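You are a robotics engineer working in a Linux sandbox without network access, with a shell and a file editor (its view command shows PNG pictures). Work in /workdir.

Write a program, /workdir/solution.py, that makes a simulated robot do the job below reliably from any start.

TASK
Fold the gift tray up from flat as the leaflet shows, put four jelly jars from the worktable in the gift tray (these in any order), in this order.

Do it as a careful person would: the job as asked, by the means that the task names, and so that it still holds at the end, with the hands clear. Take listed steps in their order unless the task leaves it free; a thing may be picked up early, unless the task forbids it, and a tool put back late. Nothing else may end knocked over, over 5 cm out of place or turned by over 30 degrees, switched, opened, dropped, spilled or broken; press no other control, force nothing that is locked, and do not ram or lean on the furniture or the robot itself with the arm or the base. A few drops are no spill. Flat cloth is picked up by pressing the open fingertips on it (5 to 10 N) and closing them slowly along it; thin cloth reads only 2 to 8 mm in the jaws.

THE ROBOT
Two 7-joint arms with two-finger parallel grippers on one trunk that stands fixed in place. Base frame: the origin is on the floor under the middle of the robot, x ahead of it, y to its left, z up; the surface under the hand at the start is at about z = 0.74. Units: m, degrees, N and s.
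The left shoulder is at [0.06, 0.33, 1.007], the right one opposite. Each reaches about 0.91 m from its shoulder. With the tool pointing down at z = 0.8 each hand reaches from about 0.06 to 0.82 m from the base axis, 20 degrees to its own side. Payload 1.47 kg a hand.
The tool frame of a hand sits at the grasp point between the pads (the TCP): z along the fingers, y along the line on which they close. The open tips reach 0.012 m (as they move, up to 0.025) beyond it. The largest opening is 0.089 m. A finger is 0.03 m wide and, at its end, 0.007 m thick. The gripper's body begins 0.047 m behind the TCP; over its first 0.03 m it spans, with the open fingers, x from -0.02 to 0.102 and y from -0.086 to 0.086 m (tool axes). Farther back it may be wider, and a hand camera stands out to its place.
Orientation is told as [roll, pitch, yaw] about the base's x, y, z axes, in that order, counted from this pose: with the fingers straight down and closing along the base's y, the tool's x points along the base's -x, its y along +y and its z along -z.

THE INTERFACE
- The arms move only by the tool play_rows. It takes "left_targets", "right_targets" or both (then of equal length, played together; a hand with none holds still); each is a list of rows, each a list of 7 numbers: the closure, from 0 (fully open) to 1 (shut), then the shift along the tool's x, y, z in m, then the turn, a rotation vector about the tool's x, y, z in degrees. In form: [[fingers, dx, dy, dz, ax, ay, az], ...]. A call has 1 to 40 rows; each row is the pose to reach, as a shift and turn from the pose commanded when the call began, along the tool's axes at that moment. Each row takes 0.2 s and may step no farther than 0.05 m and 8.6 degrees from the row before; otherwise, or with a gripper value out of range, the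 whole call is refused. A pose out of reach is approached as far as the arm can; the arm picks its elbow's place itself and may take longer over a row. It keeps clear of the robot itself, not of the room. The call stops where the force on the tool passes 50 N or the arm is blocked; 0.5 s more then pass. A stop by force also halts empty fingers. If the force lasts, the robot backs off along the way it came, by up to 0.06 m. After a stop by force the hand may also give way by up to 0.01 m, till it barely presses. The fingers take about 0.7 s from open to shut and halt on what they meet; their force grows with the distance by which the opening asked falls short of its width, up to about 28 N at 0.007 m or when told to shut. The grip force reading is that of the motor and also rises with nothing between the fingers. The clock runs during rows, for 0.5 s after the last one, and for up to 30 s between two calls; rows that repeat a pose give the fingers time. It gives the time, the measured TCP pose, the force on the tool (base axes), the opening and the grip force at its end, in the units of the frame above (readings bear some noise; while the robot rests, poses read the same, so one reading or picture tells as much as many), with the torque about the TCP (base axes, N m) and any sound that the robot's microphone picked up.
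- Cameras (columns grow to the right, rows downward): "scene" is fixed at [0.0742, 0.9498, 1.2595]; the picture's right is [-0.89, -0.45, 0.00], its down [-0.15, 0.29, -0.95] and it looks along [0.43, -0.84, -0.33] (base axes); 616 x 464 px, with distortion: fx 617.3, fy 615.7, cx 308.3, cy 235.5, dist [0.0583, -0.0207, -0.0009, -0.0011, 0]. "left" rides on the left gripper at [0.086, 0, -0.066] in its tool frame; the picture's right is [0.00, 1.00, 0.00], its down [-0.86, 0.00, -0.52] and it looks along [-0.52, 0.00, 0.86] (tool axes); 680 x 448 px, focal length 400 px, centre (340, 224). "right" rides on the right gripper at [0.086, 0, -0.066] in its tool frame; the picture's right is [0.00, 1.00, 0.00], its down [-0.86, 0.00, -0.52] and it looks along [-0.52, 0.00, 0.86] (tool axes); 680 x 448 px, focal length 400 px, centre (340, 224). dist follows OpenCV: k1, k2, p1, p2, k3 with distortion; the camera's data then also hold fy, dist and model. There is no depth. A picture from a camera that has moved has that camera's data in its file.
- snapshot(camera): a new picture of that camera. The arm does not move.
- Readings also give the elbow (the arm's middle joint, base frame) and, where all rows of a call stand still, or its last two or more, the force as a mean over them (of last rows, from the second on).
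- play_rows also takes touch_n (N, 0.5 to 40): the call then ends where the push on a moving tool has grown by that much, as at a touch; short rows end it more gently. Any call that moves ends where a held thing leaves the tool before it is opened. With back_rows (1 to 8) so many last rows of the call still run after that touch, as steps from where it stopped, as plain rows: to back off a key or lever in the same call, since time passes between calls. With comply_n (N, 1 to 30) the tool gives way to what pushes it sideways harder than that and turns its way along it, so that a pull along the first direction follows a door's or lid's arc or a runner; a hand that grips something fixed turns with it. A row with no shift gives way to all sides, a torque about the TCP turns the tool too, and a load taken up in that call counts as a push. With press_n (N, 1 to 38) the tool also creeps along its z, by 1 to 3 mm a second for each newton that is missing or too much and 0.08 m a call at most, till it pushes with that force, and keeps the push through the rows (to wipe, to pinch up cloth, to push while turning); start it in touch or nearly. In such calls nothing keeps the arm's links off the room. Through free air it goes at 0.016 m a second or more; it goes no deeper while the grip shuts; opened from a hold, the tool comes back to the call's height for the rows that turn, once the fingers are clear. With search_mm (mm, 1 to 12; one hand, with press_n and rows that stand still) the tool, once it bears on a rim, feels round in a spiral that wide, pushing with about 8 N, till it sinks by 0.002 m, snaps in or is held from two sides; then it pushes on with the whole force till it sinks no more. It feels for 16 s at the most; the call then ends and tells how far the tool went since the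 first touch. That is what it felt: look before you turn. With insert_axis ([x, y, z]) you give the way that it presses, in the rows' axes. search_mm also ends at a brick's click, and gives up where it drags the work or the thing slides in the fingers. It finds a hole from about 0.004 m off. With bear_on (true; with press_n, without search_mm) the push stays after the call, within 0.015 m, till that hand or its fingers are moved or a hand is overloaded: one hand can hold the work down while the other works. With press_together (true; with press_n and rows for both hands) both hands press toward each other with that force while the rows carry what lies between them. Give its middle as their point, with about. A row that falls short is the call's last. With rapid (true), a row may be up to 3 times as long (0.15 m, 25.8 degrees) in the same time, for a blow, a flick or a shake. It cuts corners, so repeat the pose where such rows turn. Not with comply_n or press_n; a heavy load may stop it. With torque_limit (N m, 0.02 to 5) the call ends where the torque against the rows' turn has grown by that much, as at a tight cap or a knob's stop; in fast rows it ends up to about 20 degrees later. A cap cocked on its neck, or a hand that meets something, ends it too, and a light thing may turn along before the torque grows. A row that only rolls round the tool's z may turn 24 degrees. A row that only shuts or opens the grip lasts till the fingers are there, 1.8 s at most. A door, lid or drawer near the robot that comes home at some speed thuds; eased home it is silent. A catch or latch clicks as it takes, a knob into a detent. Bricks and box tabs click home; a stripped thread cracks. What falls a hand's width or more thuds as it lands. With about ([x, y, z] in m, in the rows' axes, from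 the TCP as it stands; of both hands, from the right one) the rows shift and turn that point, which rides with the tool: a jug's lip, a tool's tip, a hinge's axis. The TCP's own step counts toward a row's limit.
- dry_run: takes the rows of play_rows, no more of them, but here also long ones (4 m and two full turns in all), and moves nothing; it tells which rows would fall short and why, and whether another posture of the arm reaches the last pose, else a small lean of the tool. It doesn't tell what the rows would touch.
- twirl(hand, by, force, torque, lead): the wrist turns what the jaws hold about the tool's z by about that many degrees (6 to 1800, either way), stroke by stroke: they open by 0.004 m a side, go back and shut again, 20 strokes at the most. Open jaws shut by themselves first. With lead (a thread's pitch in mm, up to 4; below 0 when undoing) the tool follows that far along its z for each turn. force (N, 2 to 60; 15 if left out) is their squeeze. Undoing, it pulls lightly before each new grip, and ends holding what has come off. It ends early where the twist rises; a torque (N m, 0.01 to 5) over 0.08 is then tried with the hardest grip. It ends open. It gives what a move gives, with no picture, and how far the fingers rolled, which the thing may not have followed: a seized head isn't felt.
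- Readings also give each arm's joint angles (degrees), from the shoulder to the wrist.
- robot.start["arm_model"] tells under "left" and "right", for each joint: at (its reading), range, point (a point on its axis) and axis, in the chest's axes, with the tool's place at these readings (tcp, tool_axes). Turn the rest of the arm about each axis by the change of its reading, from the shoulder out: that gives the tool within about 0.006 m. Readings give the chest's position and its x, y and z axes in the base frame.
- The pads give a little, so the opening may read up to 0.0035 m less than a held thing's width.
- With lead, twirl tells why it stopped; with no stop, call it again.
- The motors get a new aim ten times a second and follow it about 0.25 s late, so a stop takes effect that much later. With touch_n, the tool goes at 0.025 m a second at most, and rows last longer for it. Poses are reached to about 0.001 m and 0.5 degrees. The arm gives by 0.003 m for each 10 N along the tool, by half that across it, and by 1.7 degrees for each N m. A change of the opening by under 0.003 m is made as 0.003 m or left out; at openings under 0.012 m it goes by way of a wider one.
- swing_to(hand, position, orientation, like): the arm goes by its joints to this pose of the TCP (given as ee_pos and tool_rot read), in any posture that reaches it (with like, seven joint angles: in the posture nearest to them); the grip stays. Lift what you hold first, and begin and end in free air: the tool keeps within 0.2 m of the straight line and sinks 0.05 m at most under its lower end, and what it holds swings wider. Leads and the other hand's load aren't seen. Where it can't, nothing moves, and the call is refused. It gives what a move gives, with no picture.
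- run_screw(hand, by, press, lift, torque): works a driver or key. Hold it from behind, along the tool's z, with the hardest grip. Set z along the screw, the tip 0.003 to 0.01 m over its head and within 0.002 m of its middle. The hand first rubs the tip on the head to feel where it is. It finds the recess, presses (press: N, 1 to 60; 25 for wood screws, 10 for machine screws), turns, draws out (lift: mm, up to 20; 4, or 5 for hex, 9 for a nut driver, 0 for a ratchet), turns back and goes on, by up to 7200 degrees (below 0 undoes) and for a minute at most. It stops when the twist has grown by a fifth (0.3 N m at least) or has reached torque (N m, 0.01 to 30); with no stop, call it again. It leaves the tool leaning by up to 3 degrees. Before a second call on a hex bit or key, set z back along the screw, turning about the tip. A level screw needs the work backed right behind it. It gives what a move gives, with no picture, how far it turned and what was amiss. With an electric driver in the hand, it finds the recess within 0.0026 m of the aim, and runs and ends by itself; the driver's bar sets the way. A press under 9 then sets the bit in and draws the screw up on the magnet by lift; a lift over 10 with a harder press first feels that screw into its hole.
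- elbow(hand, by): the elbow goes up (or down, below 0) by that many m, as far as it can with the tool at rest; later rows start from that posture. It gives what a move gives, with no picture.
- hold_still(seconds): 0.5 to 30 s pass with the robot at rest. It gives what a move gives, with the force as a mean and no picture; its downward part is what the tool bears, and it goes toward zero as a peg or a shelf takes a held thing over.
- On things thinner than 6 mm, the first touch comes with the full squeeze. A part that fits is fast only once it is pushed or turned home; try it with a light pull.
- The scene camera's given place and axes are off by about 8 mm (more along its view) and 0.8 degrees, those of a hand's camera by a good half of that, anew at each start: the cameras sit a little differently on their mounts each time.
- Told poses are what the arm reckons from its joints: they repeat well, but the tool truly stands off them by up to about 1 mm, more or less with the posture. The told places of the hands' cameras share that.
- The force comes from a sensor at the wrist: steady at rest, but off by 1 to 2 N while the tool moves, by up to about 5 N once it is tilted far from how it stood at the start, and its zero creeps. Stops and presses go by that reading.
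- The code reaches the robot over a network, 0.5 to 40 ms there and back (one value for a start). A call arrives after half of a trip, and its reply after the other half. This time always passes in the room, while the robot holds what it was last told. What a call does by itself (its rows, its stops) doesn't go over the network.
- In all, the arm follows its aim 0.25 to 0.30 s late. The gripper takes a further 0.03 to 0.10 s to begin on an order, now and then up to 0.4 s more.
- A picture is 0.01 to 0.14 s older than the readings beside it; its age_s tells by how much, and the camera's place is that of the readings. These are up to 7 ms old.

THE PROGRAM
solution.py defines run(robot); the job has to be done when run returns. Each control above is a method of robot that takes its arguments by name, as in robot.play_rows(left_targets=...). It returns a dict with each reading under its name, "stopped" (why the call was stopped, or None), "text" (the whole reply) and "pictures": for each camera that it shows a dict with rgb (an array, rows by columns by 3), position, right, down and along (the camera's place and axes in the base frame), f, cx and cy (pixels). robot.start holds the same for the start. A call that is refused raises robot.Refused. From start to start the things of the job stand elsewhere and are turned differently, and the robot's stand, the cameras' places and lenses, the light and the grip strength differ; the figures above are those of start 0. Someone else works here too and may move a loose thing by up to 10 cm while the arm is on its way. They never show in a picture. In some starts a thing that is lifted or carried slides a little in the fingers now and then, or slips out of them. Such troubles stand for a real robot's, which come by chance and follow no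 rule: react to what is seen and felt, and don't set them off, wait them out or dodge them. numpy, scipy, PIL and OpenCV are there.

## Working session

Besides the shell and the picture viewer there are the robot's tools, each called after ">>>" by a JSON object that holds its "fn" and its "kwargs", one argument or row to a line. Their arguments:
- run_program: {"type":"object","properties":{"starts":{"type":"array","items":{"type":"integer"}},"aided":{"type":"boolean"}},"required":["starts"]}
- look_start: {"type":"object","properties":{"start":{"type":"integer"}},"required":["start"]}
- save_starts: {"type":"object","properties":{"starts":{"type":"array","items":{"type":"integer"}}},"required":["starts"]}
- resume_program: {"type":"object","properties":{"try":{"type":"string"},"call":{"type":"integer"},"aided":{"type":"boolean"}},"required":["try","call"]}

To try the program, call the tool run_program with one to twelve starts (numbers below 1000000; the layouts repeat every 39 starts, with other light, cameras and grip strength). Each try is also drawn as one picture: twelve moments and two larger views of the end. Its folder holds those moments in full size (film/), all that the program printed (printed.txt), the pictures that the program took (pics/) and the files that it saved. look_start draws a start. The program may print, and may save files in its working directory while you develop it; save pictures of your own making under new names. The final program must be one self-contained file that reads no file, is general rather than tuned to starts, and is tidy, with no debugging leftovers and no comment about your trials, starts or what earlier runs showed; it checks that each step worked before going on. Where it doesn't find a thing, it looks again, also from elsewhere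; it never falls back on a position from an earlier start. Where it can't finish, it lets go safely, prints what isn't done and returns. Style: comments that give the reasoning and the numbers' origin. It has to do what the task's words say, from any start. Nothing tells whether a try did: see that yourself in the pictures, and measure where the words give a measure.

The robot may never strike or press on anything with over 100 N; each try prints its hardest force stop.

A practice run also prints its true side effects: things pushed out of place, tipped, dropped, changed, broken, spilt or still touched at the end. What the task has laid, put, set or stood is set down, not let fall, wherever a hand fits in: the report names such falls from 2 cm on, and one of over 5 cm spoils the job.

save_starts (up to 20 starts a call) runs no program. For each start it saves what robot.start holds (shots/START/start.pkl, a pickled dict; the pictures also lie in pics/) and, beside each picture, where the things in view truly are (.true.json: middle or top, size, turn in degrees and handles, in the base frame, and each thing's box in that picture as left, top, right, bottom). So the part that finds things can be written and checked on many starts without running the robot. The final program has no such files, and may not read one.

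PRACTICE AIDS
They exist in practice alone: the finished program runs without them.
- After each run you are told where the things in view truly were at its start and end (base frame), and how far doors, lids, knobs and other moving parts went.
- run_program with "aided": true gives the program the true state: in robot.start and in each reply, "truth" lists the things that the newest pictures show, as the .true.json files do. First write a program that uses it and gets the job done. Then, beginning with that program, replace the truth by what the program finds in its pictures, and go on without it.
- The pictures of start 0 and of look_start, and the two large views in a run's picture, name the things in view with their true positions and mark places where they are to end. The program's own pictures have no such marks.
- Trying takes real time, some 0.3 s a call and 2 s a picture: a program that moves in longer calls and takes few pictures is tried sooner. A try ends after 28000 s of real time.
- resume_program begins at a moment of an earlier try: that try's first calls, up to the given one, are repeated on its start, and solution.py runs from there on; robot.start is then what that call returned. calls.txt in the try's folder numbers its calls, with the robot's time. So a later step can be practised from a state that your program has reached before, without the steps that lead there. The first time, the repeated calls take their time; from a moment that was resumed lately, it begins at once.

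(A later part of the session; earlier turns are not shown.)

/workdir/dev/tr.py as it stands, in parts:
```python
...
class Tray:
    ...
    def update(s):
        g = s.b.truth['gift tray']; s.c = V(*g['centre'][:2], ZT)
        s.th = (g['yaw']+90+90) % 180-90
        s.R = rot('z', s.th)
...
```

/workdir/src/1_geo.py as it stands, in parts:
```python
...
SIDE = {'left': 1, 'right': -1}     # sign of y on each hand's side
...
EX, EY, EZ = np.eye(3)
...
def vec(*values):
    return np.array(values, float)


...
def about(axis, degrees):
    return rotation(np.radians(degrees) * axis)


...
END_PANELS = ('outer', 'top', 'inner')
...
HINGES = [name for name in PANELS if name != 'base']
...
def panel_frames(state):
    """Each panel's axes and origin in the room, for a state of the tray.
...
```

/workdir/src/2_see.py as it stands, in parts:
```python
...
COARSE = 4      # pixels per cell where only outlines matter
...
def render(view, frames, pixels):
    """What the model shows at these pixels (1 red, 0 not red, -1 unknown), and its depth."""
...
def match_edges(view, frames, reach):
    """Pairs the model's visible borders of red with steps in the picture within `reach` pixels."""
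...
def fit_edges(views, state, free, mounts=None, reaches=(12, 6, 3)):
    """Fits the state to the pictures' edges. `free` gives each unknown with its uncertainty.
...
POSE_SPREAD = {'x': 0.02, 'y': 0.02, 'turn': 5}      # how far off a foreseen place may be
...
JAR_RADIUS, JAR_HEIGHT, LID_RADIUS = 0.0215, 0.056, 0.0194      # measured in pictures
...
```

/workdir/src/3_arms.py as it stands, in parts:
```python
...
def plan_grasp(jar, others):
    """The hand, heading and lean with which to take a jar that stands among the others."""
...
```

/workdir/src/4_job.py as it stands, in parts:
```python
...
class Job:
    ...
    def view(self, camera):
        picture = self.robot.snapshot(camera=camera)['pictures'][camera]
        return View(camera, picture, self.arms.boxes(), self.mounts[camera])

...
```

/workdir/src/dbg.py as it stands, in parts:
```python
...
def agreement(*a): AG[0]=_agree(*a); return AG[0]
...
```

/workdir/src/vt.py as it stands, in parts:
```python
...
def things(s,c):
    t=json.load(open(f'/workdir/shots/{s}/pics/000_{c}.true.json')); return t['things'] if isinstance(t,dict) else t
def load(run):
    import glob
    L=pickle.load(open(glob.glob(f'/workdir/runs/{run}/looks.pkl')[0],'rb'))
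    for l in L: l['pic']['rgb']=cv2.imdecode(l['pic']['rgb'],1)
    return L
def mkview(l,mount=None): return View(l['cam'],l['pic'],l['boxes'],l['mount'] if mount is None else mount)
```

```bash
cd /workdir; cat > dev/w2.py <<'E'
exec(open('src/vt.py').read())
import sys
for r in sys.argv[1:]:
    L=pickle.load(open(f'runs/{r}/looks.pkl','rb')); last={}
    print('==',r,L[-1]['edge'])
    for l in L:
        for t in l['things']:
            n=t['name']
            if n.startswith('gift tray'): continue
            c=np.array(t.get('centre') or t.get('top')); 
            if n not in last:
                if 'leaflet' in n or len(sys.argv)==2: print('  ',l['call'],n,np.round(c,3),t.get('size'),t.get('yaw'))
            elif np.linalg.norm(c-last[n][0])>0.002 and 'jar' not in n: print('  moved',last[n][1],l['call'],l['tag'],n,np.round(c,3),t.get('yaw'))
            last[n]=(c,l['call'])
E
python3 dev/w2.py 036_start33; python3 dev/w2.py 036_start3 036_start7 036_start12 036_start34 036_start21
```

```text
== 036_start33 (np.float64(0.47143252458854856), np.float64(-0.22351991619886286))
   1 jelly jar [ 0.832 -0.042  0.768] [0.043, 0.043, 0.056] -123.0
   340 chew tower leaflet [ 0.746 -0.448  0.873] [0.42, 0.193, 0.265] 104.0
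   370 chewed block [ 1.11  -0.23   0.755] [0.044, 0.044, 0.03] 102.0
  moved 376 386 pick chew tower leaflet [ 0.812 -0.416  0.873] 85.0
== 036_start3 (np.float64(0.37349936266236833), np.float64(-0.18320143943967698))
== 036_start7 (np.float64(0.42179822624447294), np.float64(-0.11526863815436195))
   1 chew tower leaflet [ 0.731 -0.42   0.873] [0.42, 0.193, 0.265] 90.0
== 036_start12 (np.float64(0.42288339572543926), np.float64(-0.12548016486394692))
   1 chew tower leaflet [ 0.731 -0.52   0.873] [0.42, 0.193, 0.265] 90.0
== 036_start34 (np.float64(0.3709598383312448), np.float64(0.057677941765478254))
== 036_start21 (np.float64(0.47047734862654533), np.float64(-0.11132237855672653))
```

```bash
cd /workdir; cat > dev/w3.py <<'E'
exec(open('src/vt.py').read())
from collections import Counter
C=Counter()
for s in range(39):
    T={}
    J=[]
    for c in ('scene','left','right'):
        for t in things(s,c):
            p=t.get('centre') or t.get('top')
            if 'jar' in t['name']:
                if not any(np.hypot(p[0]-q[0],p[1]-q[1])<.005 for q in J): J.append(p)
            else: T[t['name']]=t
    C.update(k for k in T if not k.startswith('gift tray ') or 'leaf' in k)
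    lf=[t for n,t in T.items() if 'leaflet' in n]
    J.sort(key=lambda p:p[1])
    print(s,' '.join('%s(%.2f,%.3f..%.3f,y%.0f)'%(t['name'][:4],t['centre'][0],t['centre'][1]-t['size'][0]/2,t['centre'][1]+t['size'][0]/2,t['yaw']) for t in lf),len(J),'R(%.2f,%.3f) L(%.2f,%.3f)'%(*J[0][:2],*J[-1][:2]))
print(C)
E
python3 dev/w3.py
```

```text
0  4 R(0.77,-0.182) L(0.73,0.012)
1  4 R(0.69,-0.103) L(0.69,0.149)
2  4 R(0.72,-0.204) L(0.74,0.087)
3  4 R(0.78,-0.139) L(0.73,0.108)
4  4 R(0.74,-0.112) L(0.74,0.193)
5  4 R(0.79,-0.122) L(0.80,0.124)
6  4 R(0.78,-0.034) L(0.79,0.178)
7 chew(0.73,-0.630..-0.210,y90) 4 R(0.78,-0.066) L(0.80,0.220)
8 chew(0.73,-0.730..-0.310,y90) 4 R(0.79,-0.136) L(0.81,0.089)
9  4 R(0.80,-0.202) L(0.78,0.102)
10  4 R(0.77,-0.049) L(0.82,0.229)
11  4 R(0.78,-0.073) L(0.78,0.201)
12 chew(0.73,-0.730..-0.310,y90) 4 R(0.77,-0.214) L(0.77,0.085)
13  4 R(0.72,-0.167) L(0.74,0.110)
14  4 R(0.72,-0.166) L(0.72,0.148)
15  4 R(0.78,-0.066) L(0.79,0.196)
16  4 R(0.84,-0.088) L(0.79,0.178)
17  4 R(0.81,-0.022) L(0.80,0.232)
18  4 R(0.77,-0.117) L(0.77,0.187)
19  4 R(0.74,-0.151) L(0.76,0.109)
20  4 R(0.75,-0.105) L(0.78,0.118)
21  4 R(0.82,-0.039) L(0.89,0.212)
22  4 R(0.77,-0.110) L(0.75,0.142)
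23 chew(0.68,-0.730..-0.310,y90) 4 R(0.74,-0.168) L(0.76,0.108)
24  4 R(0.72,-0.078) L(0.73,0.220)
25  4 R(0.69,-0.157) L(0.69,0.099)
26  4 R(0.78,-0.117) L(0.71,0.113)
27  4 R(0.68,-0.218) L(0.76,0.109)
28 chew(0.68,-0.680..-0.260,y90) 4 R(0.74,-0.121) L(0.74,0.162)
29  4 R(0.72,-0.097) L(0.72,0.177)
30 chew(0.68,-0.680..-0.260,y90) 4 R(0.74,-0.147) L(0.70,0.118)
31  4 R(0.80,-0.169) L(0.79,0.076)
32  4 R(0.73,-0.112) L(0.70,0.166)
33  4 R(0.83,-0.042) L(0.87,0.238)
34  4 R(0.70,-0.207) L(0.73,0.030)
35  4 R(0.77,-0.102) L(0.72,0.224)
36 chew(0.68,-0.580..-0.160,y90) 4 R(0.80,-0.010) L(0.81,0.177)
37  4 R(0.74,-0.110) L(0.74,0.175)
38 chew(0.68,-0.730..-0.310,y90) 4 R(0.73,-0.169) L(0.73,0.071)
Counter({'gift tray': 39, 'chew tower leaflet': 8})
```

```bash
cd /workdir; cat > dev/w4.py <<'E'
exec(open('src/vt.py').read())
import sys
from multiprocessing import Pool
def mismatch(view,state):
    rows,cols=np.mgrid[:view.red.shape[0]:COARSE,:view.red.shape[1]:COARSE]
    shown=render(view,panel_frames(state),np.c_[cols.ravel(),rows.ravel()])[0]
    return np.abs(shown-(view.red[rows,cols].ravel()>0.5))[shown>=0].mean()
def cands(view,state,scans):
    def score(c,p=0.2): return np.sum(np.clip(match_edges(view,panel_frames(c),3).strength,0,0.6)-p)
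    def fit(scans,refit=True):
        found={k:v for k,v in state.items() if not any(k in s for s in scans)}
        if refit: found=fit_edges([view],found,POSE_SPREAD,reaches=(16,8,4))
        for scan in scans: found=max(({**found,**dict(zip(scan,a))} for a in product(*scan.values())),key=score)
        return fit_edges([view],found,{**POSE_SPREAD,**{h:3 for h in HINGES if found[h]}},reaches=(5,3))
    return [(c,score(c),agreement(view,c)[0],mismatch(view,c)) for c in (fit(()),fit(scans),fit(scans,False))]
def job(r):
    out=[]
    for l in load(r):
        if l['tag']!='fold_end': continue
        sy=SIDE[l['cam']]; o,t,i=[(n,sy) for n in END_PANELS]; v=mkview(l); T=l['truth']; st=dict(l['state'])
        st.update({o:89.5,t:93.5,i:86} if st[o]>25 else {o:52,t:48,i:2})
        cs=cands(v,st,({o:range(0,96,3)},{t:range(0,91,15),i:range(-15,110,3)}))
        out.append('%s %d T(%.0f %.0f %.0f) '%(r[9:],l['call'],T[o],T[t],T[i])+' | '.join('y%+.0f %.0f %.0f %.0f s%.0f a%.2f m%.1f'%((c['y']-T['y'])*1e3,c[o],c[t],c[i],s,a,m*100) for c,s,a,m in cs))
    return out
with Pool(6) as p:
    for o in p.map(job,['036_start%d'%s for s in (34,21,33,12,3,7)]): print('\n'.join(o))
E
nproc; time python3 dev/w4.py
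```

```text
2
34 234 T(52 49 2) y-1 53 46 2 s147 a0.94 m1.5 | y-1 53 46 3 s147 a0.93 m1.5 | y-1 53 46 3 s147 a0.93 m1.5
34 255 T(90 94 85) y-1 89 94 86 s91 a0.98 m0.4 | y-1 90 91 -3 s69 a0.97 m0.4 | y-1 90 91 -3 s69 a0.97 m0.4
34 280 T(52 47 2) y-1 51 49 3 s148 a0.75 m1.7 | y-1 51 46 6 s108 a0.79 m1.8 | y-1 49 0 54 s122 a0.86 m2.4
34 296 T(90 80 99) y-0 89 93 86 s76 a0.98 m1.2 | y-7 87 15 -12 s67 a0.80 m1.5 | y-0 89 0 104 s74 a0.95 m1.4
34 317 T(90 94 86) y-0 89 94 86 s93 a0.99 m0.9 | y-9 88 15 -9 s63 a0.77 m1.7 | y-7 94 0 -8 s58 a0.87 m1.2
21 220 T(52 48 2) y+0 50 50 4 s97 a0.62 m1.8 | y+0 49 32 20 s116 a0.83 m1.9 | y+0 52 47 3 s144 a0.81 m1.6
21 236 T(90 70 106) y-0 88 94 86 s70 a0.88 m0.9 | y+7 90 0 3 s61 a0.79 m1.2 | y-1 88 59 92 s77 a0.88 m0.9
21 256 T(90 85 94) y-0 88 94 86 s68 a0.87 m0.5 | y+7 88 15 -12 s64 a0.73 m1.0 | y+7 88 15 -12 s64 a0.72 m1.1
21 280 T(52 48 2) y-1 53 45 2 s154 a0.93 m1.2 | y-1 53 44 3 s141 a0.92 m1.2 | y-1 53 44 3 s141 a0.92 m1.2
21 290 T(86 51 17) y-2 89 94 86 s66 a0.77 m5.9 | y+1 51 45 24 s127 a0.89 m1.4 | y+1 51 45 24 s127 a0.89 m1.4
21 306 T(90 80 99) y-0 89 94 86 s95 a0.95 m0.9 | y-7 88 0 6 s63 a0.71 m1.4 | y-0 89 90 99 s73 a0.94 m0.9
21 328 T(90 92 87) y+0 89 94 86 s91 a0.93 m0.5 | y-7 88 0 6 s58 a0.63 m1.1 | y-6 94 0 -8 s59 a0.85 m0.7
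33 224 T(52 48 2) y-0 50 50 3 s103 a0.72 m1.2 | y-0 49 61 -7 s113 a0.83 m1.3 | y-0 51 47 5 s111 a0.77 m1.2
33 244 T(90 89 90) y+1 89 94 86 s77 a0.93 m0.6 | y+8 87 15 -12 s84 a0.81 m1.2 | y+1 88 44 81 s91 a0.94 m0.7
33 268 T(52 48 2) y-1 52 48 1 s149 a0.96 m1.7 | y-1 53 44 4 s134 a0.95 m1.7 | y-2 53 45 3 s126 a0.94 m1.7
33 288 T(90 89 90) y-1 90 94 86 s77 a0.95 m1.2 | y-7 87 0 6 s70 a0.87 m1.4 | y-2 90 15 109 s88 a0.95 m1.3
12 240 T(52 48 2) y-1 50 49 3 s136 a0.80 m1.5 | y-1 50 46 7 s113 a0.74 m1.5 | y-1 51 47 5 s128 a0.82 m1.5
12 256 T(90 80 99) y-1 88 93 86 s73 a0.97 m0.7 | y+7 87 15 -6 s68 a0.76 m1.7 | y-1 88 30 87 s86 a0.97 m0.7
12 277 T(90 93 86) y-1 88 94 86 s72 a0.98 m0.5 | y+6 90 15 -15 s82 a0.91 m0.9 | y+1 91 0 108 s64 a0.92 m0.7
12 302 T(52 47 2) y-1 53 46 2 s141 a0.98 m1.3 | y-1 53 44 3 s136 a0.97 m1.3 | y-1 55 30 15 s135 a0.96 m1.3
12 322 T(90 91 89) y-1 89 94 86 s95 a0.97 m1.2 | y-8 87 15 -12 s67 a0.74 m1.6 | y-1 89 90 99 s86 a0.96 m1.2
3 206 T(52 47 2) y+1 51 48 3 s119 a0.92 m0.7 | y+1 48 60 -5 s121 a0.85 m1.1 | y+1 60 89 99 s121 a0.86 m1.0
3 226 T(90 93 86) y+1 89 94 86 s80 a0.95 m0.5 | y+8 93 0 -3 s107 a0.94 m0.9 | y+1 88 15 90 s94 a0.95 m0.7
3 251 T(52 48 2) y+0 51 49 3 s156 a0.84 m1.3 | y+0 51 46 7 s122 a0.83 m1.3 | y+0 51 46 7 s122 a0.83 m1.3
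3 271 T(90 93 86) y+1 90 94 86 s78 a0.98 m1.0 | y-6 88 15 -9 s85 a0.93 m1.4 | y+0 90 90 99 s81 a0.96 m1.2
7 216 T(52 46 2) y+1 51 48 2 s107 a0.91 m1.1 | y+1 48 60 -6 s111 a0.89 m1.3 | y+1 59 89 102 s108 a0.83 m1.3
7 236 T(90 90 90) y+1 88 94 86 s76 a0.97 m0.5 | y+2 90 91 -6 s85 a0.95 m0.5 | y+1 89 0 103 s76 a0.93 m0.5
7 261 T(52 48 2) y-0 53 47 1 s130 a0.92 m1.6 | y-0 53 44 3 s126 a0.92 m1.6 | y-0 64 89 99 s91 a0.81 m2.2
7 281 T(90 91 88) y+0 89 94 86 s82 a0.93 m1.0 | y-6 87 15 -9 s73 a0.89 m1.4 | y+0 90 92 -5 s70 a0.94 m0.9
real	7m11.305s
user	13m9.969s
sys	0m0.605s
```

```bash
cd /workdir; for s in 34 21 33 12 3 7; do echo "== $s"; grep -E "heard|^roll_end|^press_tabs|  ! " runs/036_start$s/log.txt | grep -v approach | cut -c1-110; done; grep -h "^fold_wall" runs/036_start{34,12,3,7}/log.txt | cut -c1-150
```

```text
== 34
  heard 248 click, click
roll_end['left'] 234-248 t=646 ->True o0.0276
press_tabs['left'] 248-253 t=654 ->None o0.0000
roll_end['right'] 280-294 t=771 ->False o0.0333
  heard 297 click, click
roll_end['right'] 296-310 t=809 ->True o0.0273
press_tabs['right'] 310-315 t=817 ->None o0.0000
== 21
roll_end['left'] 220-234 t=629 ->False o0.0358
roll_end['left'] 236-250 t=670 ->True o0.0272
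  heard 253 click, click
press_tabs['left'] 250-254 t=675 ->None o0.0000
  ! 286 roll_end r [] in row 3 (right hand): the held thing left the tool; the comma [0.2, 1.4, 2.3]
roll_end['right'] 280-288 t=790 ->False o0.0579
roll_end['right'] 290-304 t=826 ->False o0.0352
  heard 305 click, click
roll_end['right'] 306-320 t=864 ->True o0.0275
press_tabs['right'] 320-325 t=871 ->None o0.0000
== 33
roll_end['left'] 224-238 t=654 ->True o0.0271
  heard 241 click, click
press_tabs['left'] 238-242 t=660 ->None o0.0000
roll_end['right'] 268-282 t=787 ->True o0.0276
  heard 285 click, click
press_tabs['right'] 282-286 t=793 ->None o0.0000
== 12
  heard 254 click, click
roll_end['left'] 240-254 t=639 ->False o0.0339
roll_end['left'] 256-270 t=677 ->True o0.0272
press_tabs['left'] 270-275 t=684 ->None o0.0000
roll_end['right'] 302-316 t=810 ->True o0.0272
  heard 319 click, click
press_tabs['right'] 316-320 t=816 ->None o0.0000
== 3
roll_end['left'] 206-220 t=606 ->True o0.0276
  heard 223 click, click
press_tabs['left'] 220-224 t=612 ->None o0.0000
roll_end['right'] 251-265 t=736 ->True o0.0276
  heard 268 click, click
press_tabs['right'] 265-269 t=742 ->None o0.0000
== 7
roll_end['left'] 216-230 t=636 ->True o0.0273
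  heard 233 click, click
press_tabs['left'] 230-234 t=642 ->None o0.0000
roll_end['right'] 261-275 t=762 ->True o0.0273
  heard 278 click, click
press_tabs['right'] 275-279 t=768 ->None o0.0000
fold_wall[-1] 96-126 t=233 ->None sb39 y6 t2.8(-3 -1 -0.2) w-94 e---36 e-+-36 w+26
fold_wall[1] 126-165 t=356 ->None sb40 y5 t2.0(-1 -2 -0.0) w-93 e---36 e-+-36 w+97 e+--47 e++-47
fold_wall[-1] 109-147 t=261 ->None sb39 y10 t2.2(-1 -1 +0.2) w-94 e---38 e-+-38 w+25
fold_wall[1] 147-171 t=344 ->None sb40 y9 t1.9(+1 -2 -0.1) w-94 e---38 e-+-38 w+96 e+--45 e++-45
fold_wall[-1] 83-121 t=240 ->None sb37 y13 t0.8(-0 +1 -0.2) w-94 e---37 e-+-37 w+24/27
fold_wall[1] 121-145 t=325 ->None sb37 y13 t0.4(+1 +1 -0.6) w-93 e---36 e-+-37 w+95 e+--38 e++-38
fold_wall[-1] 76-114 t=234 ->None sb43 y11 t2.2(-1 +0 +0.2) w-93 e---34 e-+-34 w+25
fold_wall[1] 114-147 t=341 ->None sb42 y11 t1.5(+0 -0 -0.5) w-92 e---34 e-+-34 w+98 e+--47/-44 e++-47/-44
```

```bash
cd /workdir; cat > dev/w5.py <<'E'
exec(open('src/vt.py').read()); exec(open('src/3_arms.py').read())
def room(jar,others,heading):
    gaps=[0.03]
    for other in others:
        ahead, aside, _ = about(EZ, -heading) @ vec(*(other - jar), 0)
        gaps.append(np.hypot(max(abs(ahead + 0.008) - 0.033, 0), max(abs(aside) - 0.044, 0)) - JAR_RADIUS)
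    return min(gaps)
for s in range(39):
    J=[]
    for c in ('scene','left','right'):
        for t in things(s,c):
            p=vec(*(t.get('centre') or t.get('top'))[:2])
            if 'jar' in t['name'] and not any(np.hypot(*(p-q))<.005 for q in J): J.append(p)
    J.sort(key=lambda p:p[0]); o=''
    for i,j in enumerate(J):
        h,hd,le=plan_grasp(j,J[i+1:]); g=room(j,J[i+1:],hd)
        if g<0.012 or -SIDE[h]*hd>12 or le>45:
            g2=max(room(j,J[i+1:],-SIDE[h]*a) for a in range(-25,11,5))
            o+=' %s(%.2f,%.2f) h%.0f l%.0f gap%.0f/%.0f'%(h[0],*j,hd,le,g*1e3,g2*1e3)
    if o: print(s,o)
E
python3 dev/w5.py; sed -n 1,30p dev/kin.py
```

```text
1  r(0.69,-0.10) h-10 l28 gap11/11 l(0.70,0.04) h-54 l28 gap12/4
3  l(0.73,0.11) h-38 l28 gap13/7 r(0.74,-0.05) h13 l28 gap18/24 l(0.75,0.04) h-13 l28 gap30/30
4  l(0.79,0.09) h-39 l28 gap14/8 l(0.81,0.02) h-13 l32 gap30/30
6  l(0.78,0.11) h-2 l28 gap5/5 r(0.78,-0.03) h52 l28 gap13/5 l(0.79,0.04) h-12 l28 gap30/30
7  l(0.80,0.14) h-9 l28 gap12/13
8  l(0.78,0.02) h-13 l28 gap8/7
9  r(0.77,-0.07) h50 l28 gap13/4
12  l(0.77,0.09) h-44 l28 gap12/5 l(0.79,0.02) h-13 l28 gap30/30
13  r(0.73,-0.04) h13 l28 gap16/19 l(0.74,0.11) h-13 l28 gap12/17 l(0.78,0.04) h-12 l28 gap30/30
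14  l(0.73,0.04) h-13 l28 gap19/22 r(0.73,-0.05) h13 l28 gap30/30
15  r(0.78,-0.07) h35 l28 gap13/8 l(0.81,0.00) h-14 l34 gap19/19
16  l(0.80,0.00) h-14 l33 gap24/30
17  r(0.81,-0.02) h12 l32 gap30/30 l(0.82,0.08) h-8 l28 gap2/2
18  l(0.78,0.02) h-8 l28 gap9/9
19  r(0.74,-0.15) h-5 l28 gap12/12
20  l(0.75,0.03) h-23 l28 gap13/15 r(0.75,-0.10) h38 l28 gap14/3
22  l(0.82,0.04) h-51 l34 gap12/5
23  r(0.74,-0.17) h8 l28 gap12/15
24  l(0.74,0.02) h-14 l28 gap30/30
25  l(0.69,-0.01) h-53 l28 gap12/5
26  l(0.75,0.03) h-53 l28 gap12/0 r(0.77,-0.04) h13 l28 gap18/18
27  l(0.71,0.03) h-15 l28 gap26/30
28  r(0.73,-0.04) h-7 l28 gap12/11 l(0.74,0.04) h-13 l28 gap30/30
30  l(0.70,0.12) h-28 l28 gap14/13 l(0.72,0.04) h-13 l28 gap30/30
31  r(0.79,-0.01) h14 l28 gap20/22 r(0.80,-0.10) h7 l28 gap0/1
32  r(0.72,-0.04) h9 l28 gap10/10
33  l(0.87,0.16) h-7 l38 gap8/8 l(0.88,0.07) h-7 l52 gap30/30
34  r(0.70,-0.21) h21 l28 gap14/15 l(0.73,0.03) h-54 l28 gap13/6 r(0.73,-0.04) h13 l28 gap27/29
35  l(0.74,0.03) h-14 l28 gap30/30
36  l(0.76,0.06) h-21 l28 gap13/10 r(0.80,-0.01) h13 l30 gap30/30
37  r(0.73,-0.03) h9 l28 gap12/12 l(0.73,0.06) h-12 l28 gap30/30
38  r(0.72,-0.10) h10 l28 gap10/10
import pickle, numpy as np
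exec(open('/workdir/dev/lib.py').read())
from scipy.optimize import least_squares
st=pickle.load(open('/workdir/shots/0/start.pkl','rb')); AM=st['arm_model']; CH=np.array(st['chest position'])
def rod(a,t):
    K=np.array([[0,-a[2],a[1]],[a[2],0,-a[0]],[-a[1],a[0],0]]); return np.eye(3)+np.sin(t)*K+(1-np.cos(t))*K@K
def fk(h,q,full=False):
    m=AM[h]; R=np.eye(3); t=np.zeros(3); pts=[]; axs=[]
    for i in range(7):
        a=np.array(m['axis'][i]); a/=np.linalg.norm(a); p=np.array(m['point'][i])
        pts.append(R@p+t+CH); axs.append(R@a)
        Ri=rod(a,np.radians(q[i]-m['at'][i])); t=R@(p-Ri@p)+t; R=R@Ri
    P=R@np.array(m['tcp'])+t+CH; RR=R@np.array(m['tool_axes']).T
    return (P,RR,np.array(pts),np.array(axs)) if full else (P,RR)
def ik(h,p,R,q0=None,it=60):
    q=np.array(AM[h]['at'] if q0 is None else q0,float); lo,hi=np.array(AM[h]['range']).T
    for _ in range(it):
        P,RR,pts,axs=fk(h,q,True)
        e=np.r_[p-P,0.3*Rot.from_matrix(R@RR.T).as_rotvec()]
        if np.linalg.norm(e)<2e-4: break
        J=np.vstack([np.cross(axs,P-pts).T,0.3*axs.T])
        dq=np.degrees(J.T@np.linalg.solve(J@J.T+1e-4*np.eye(6),e)); dq*=min(1,12/np.abs(dq).max())
        q=np.clip(q+dq,lo,hi)
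    return q,np.linalg.norm(e)
if __name__=='__main__':
    P,R,pts,axs=fk('left',AM['left']['at'],True)
    print('upper',np.linalg.norm(pts[3]-pts[0]),'fore',np.linalg.norm(pts[4]-pts[3]),'wrist',pts[4]-P)
    for x in (0.4,0.5,0.55,0.6,0.65,0.7,0.75,0.8,0.85,0.9):
        out=[]
        for y in (0.2,0.0,-0.15):
```

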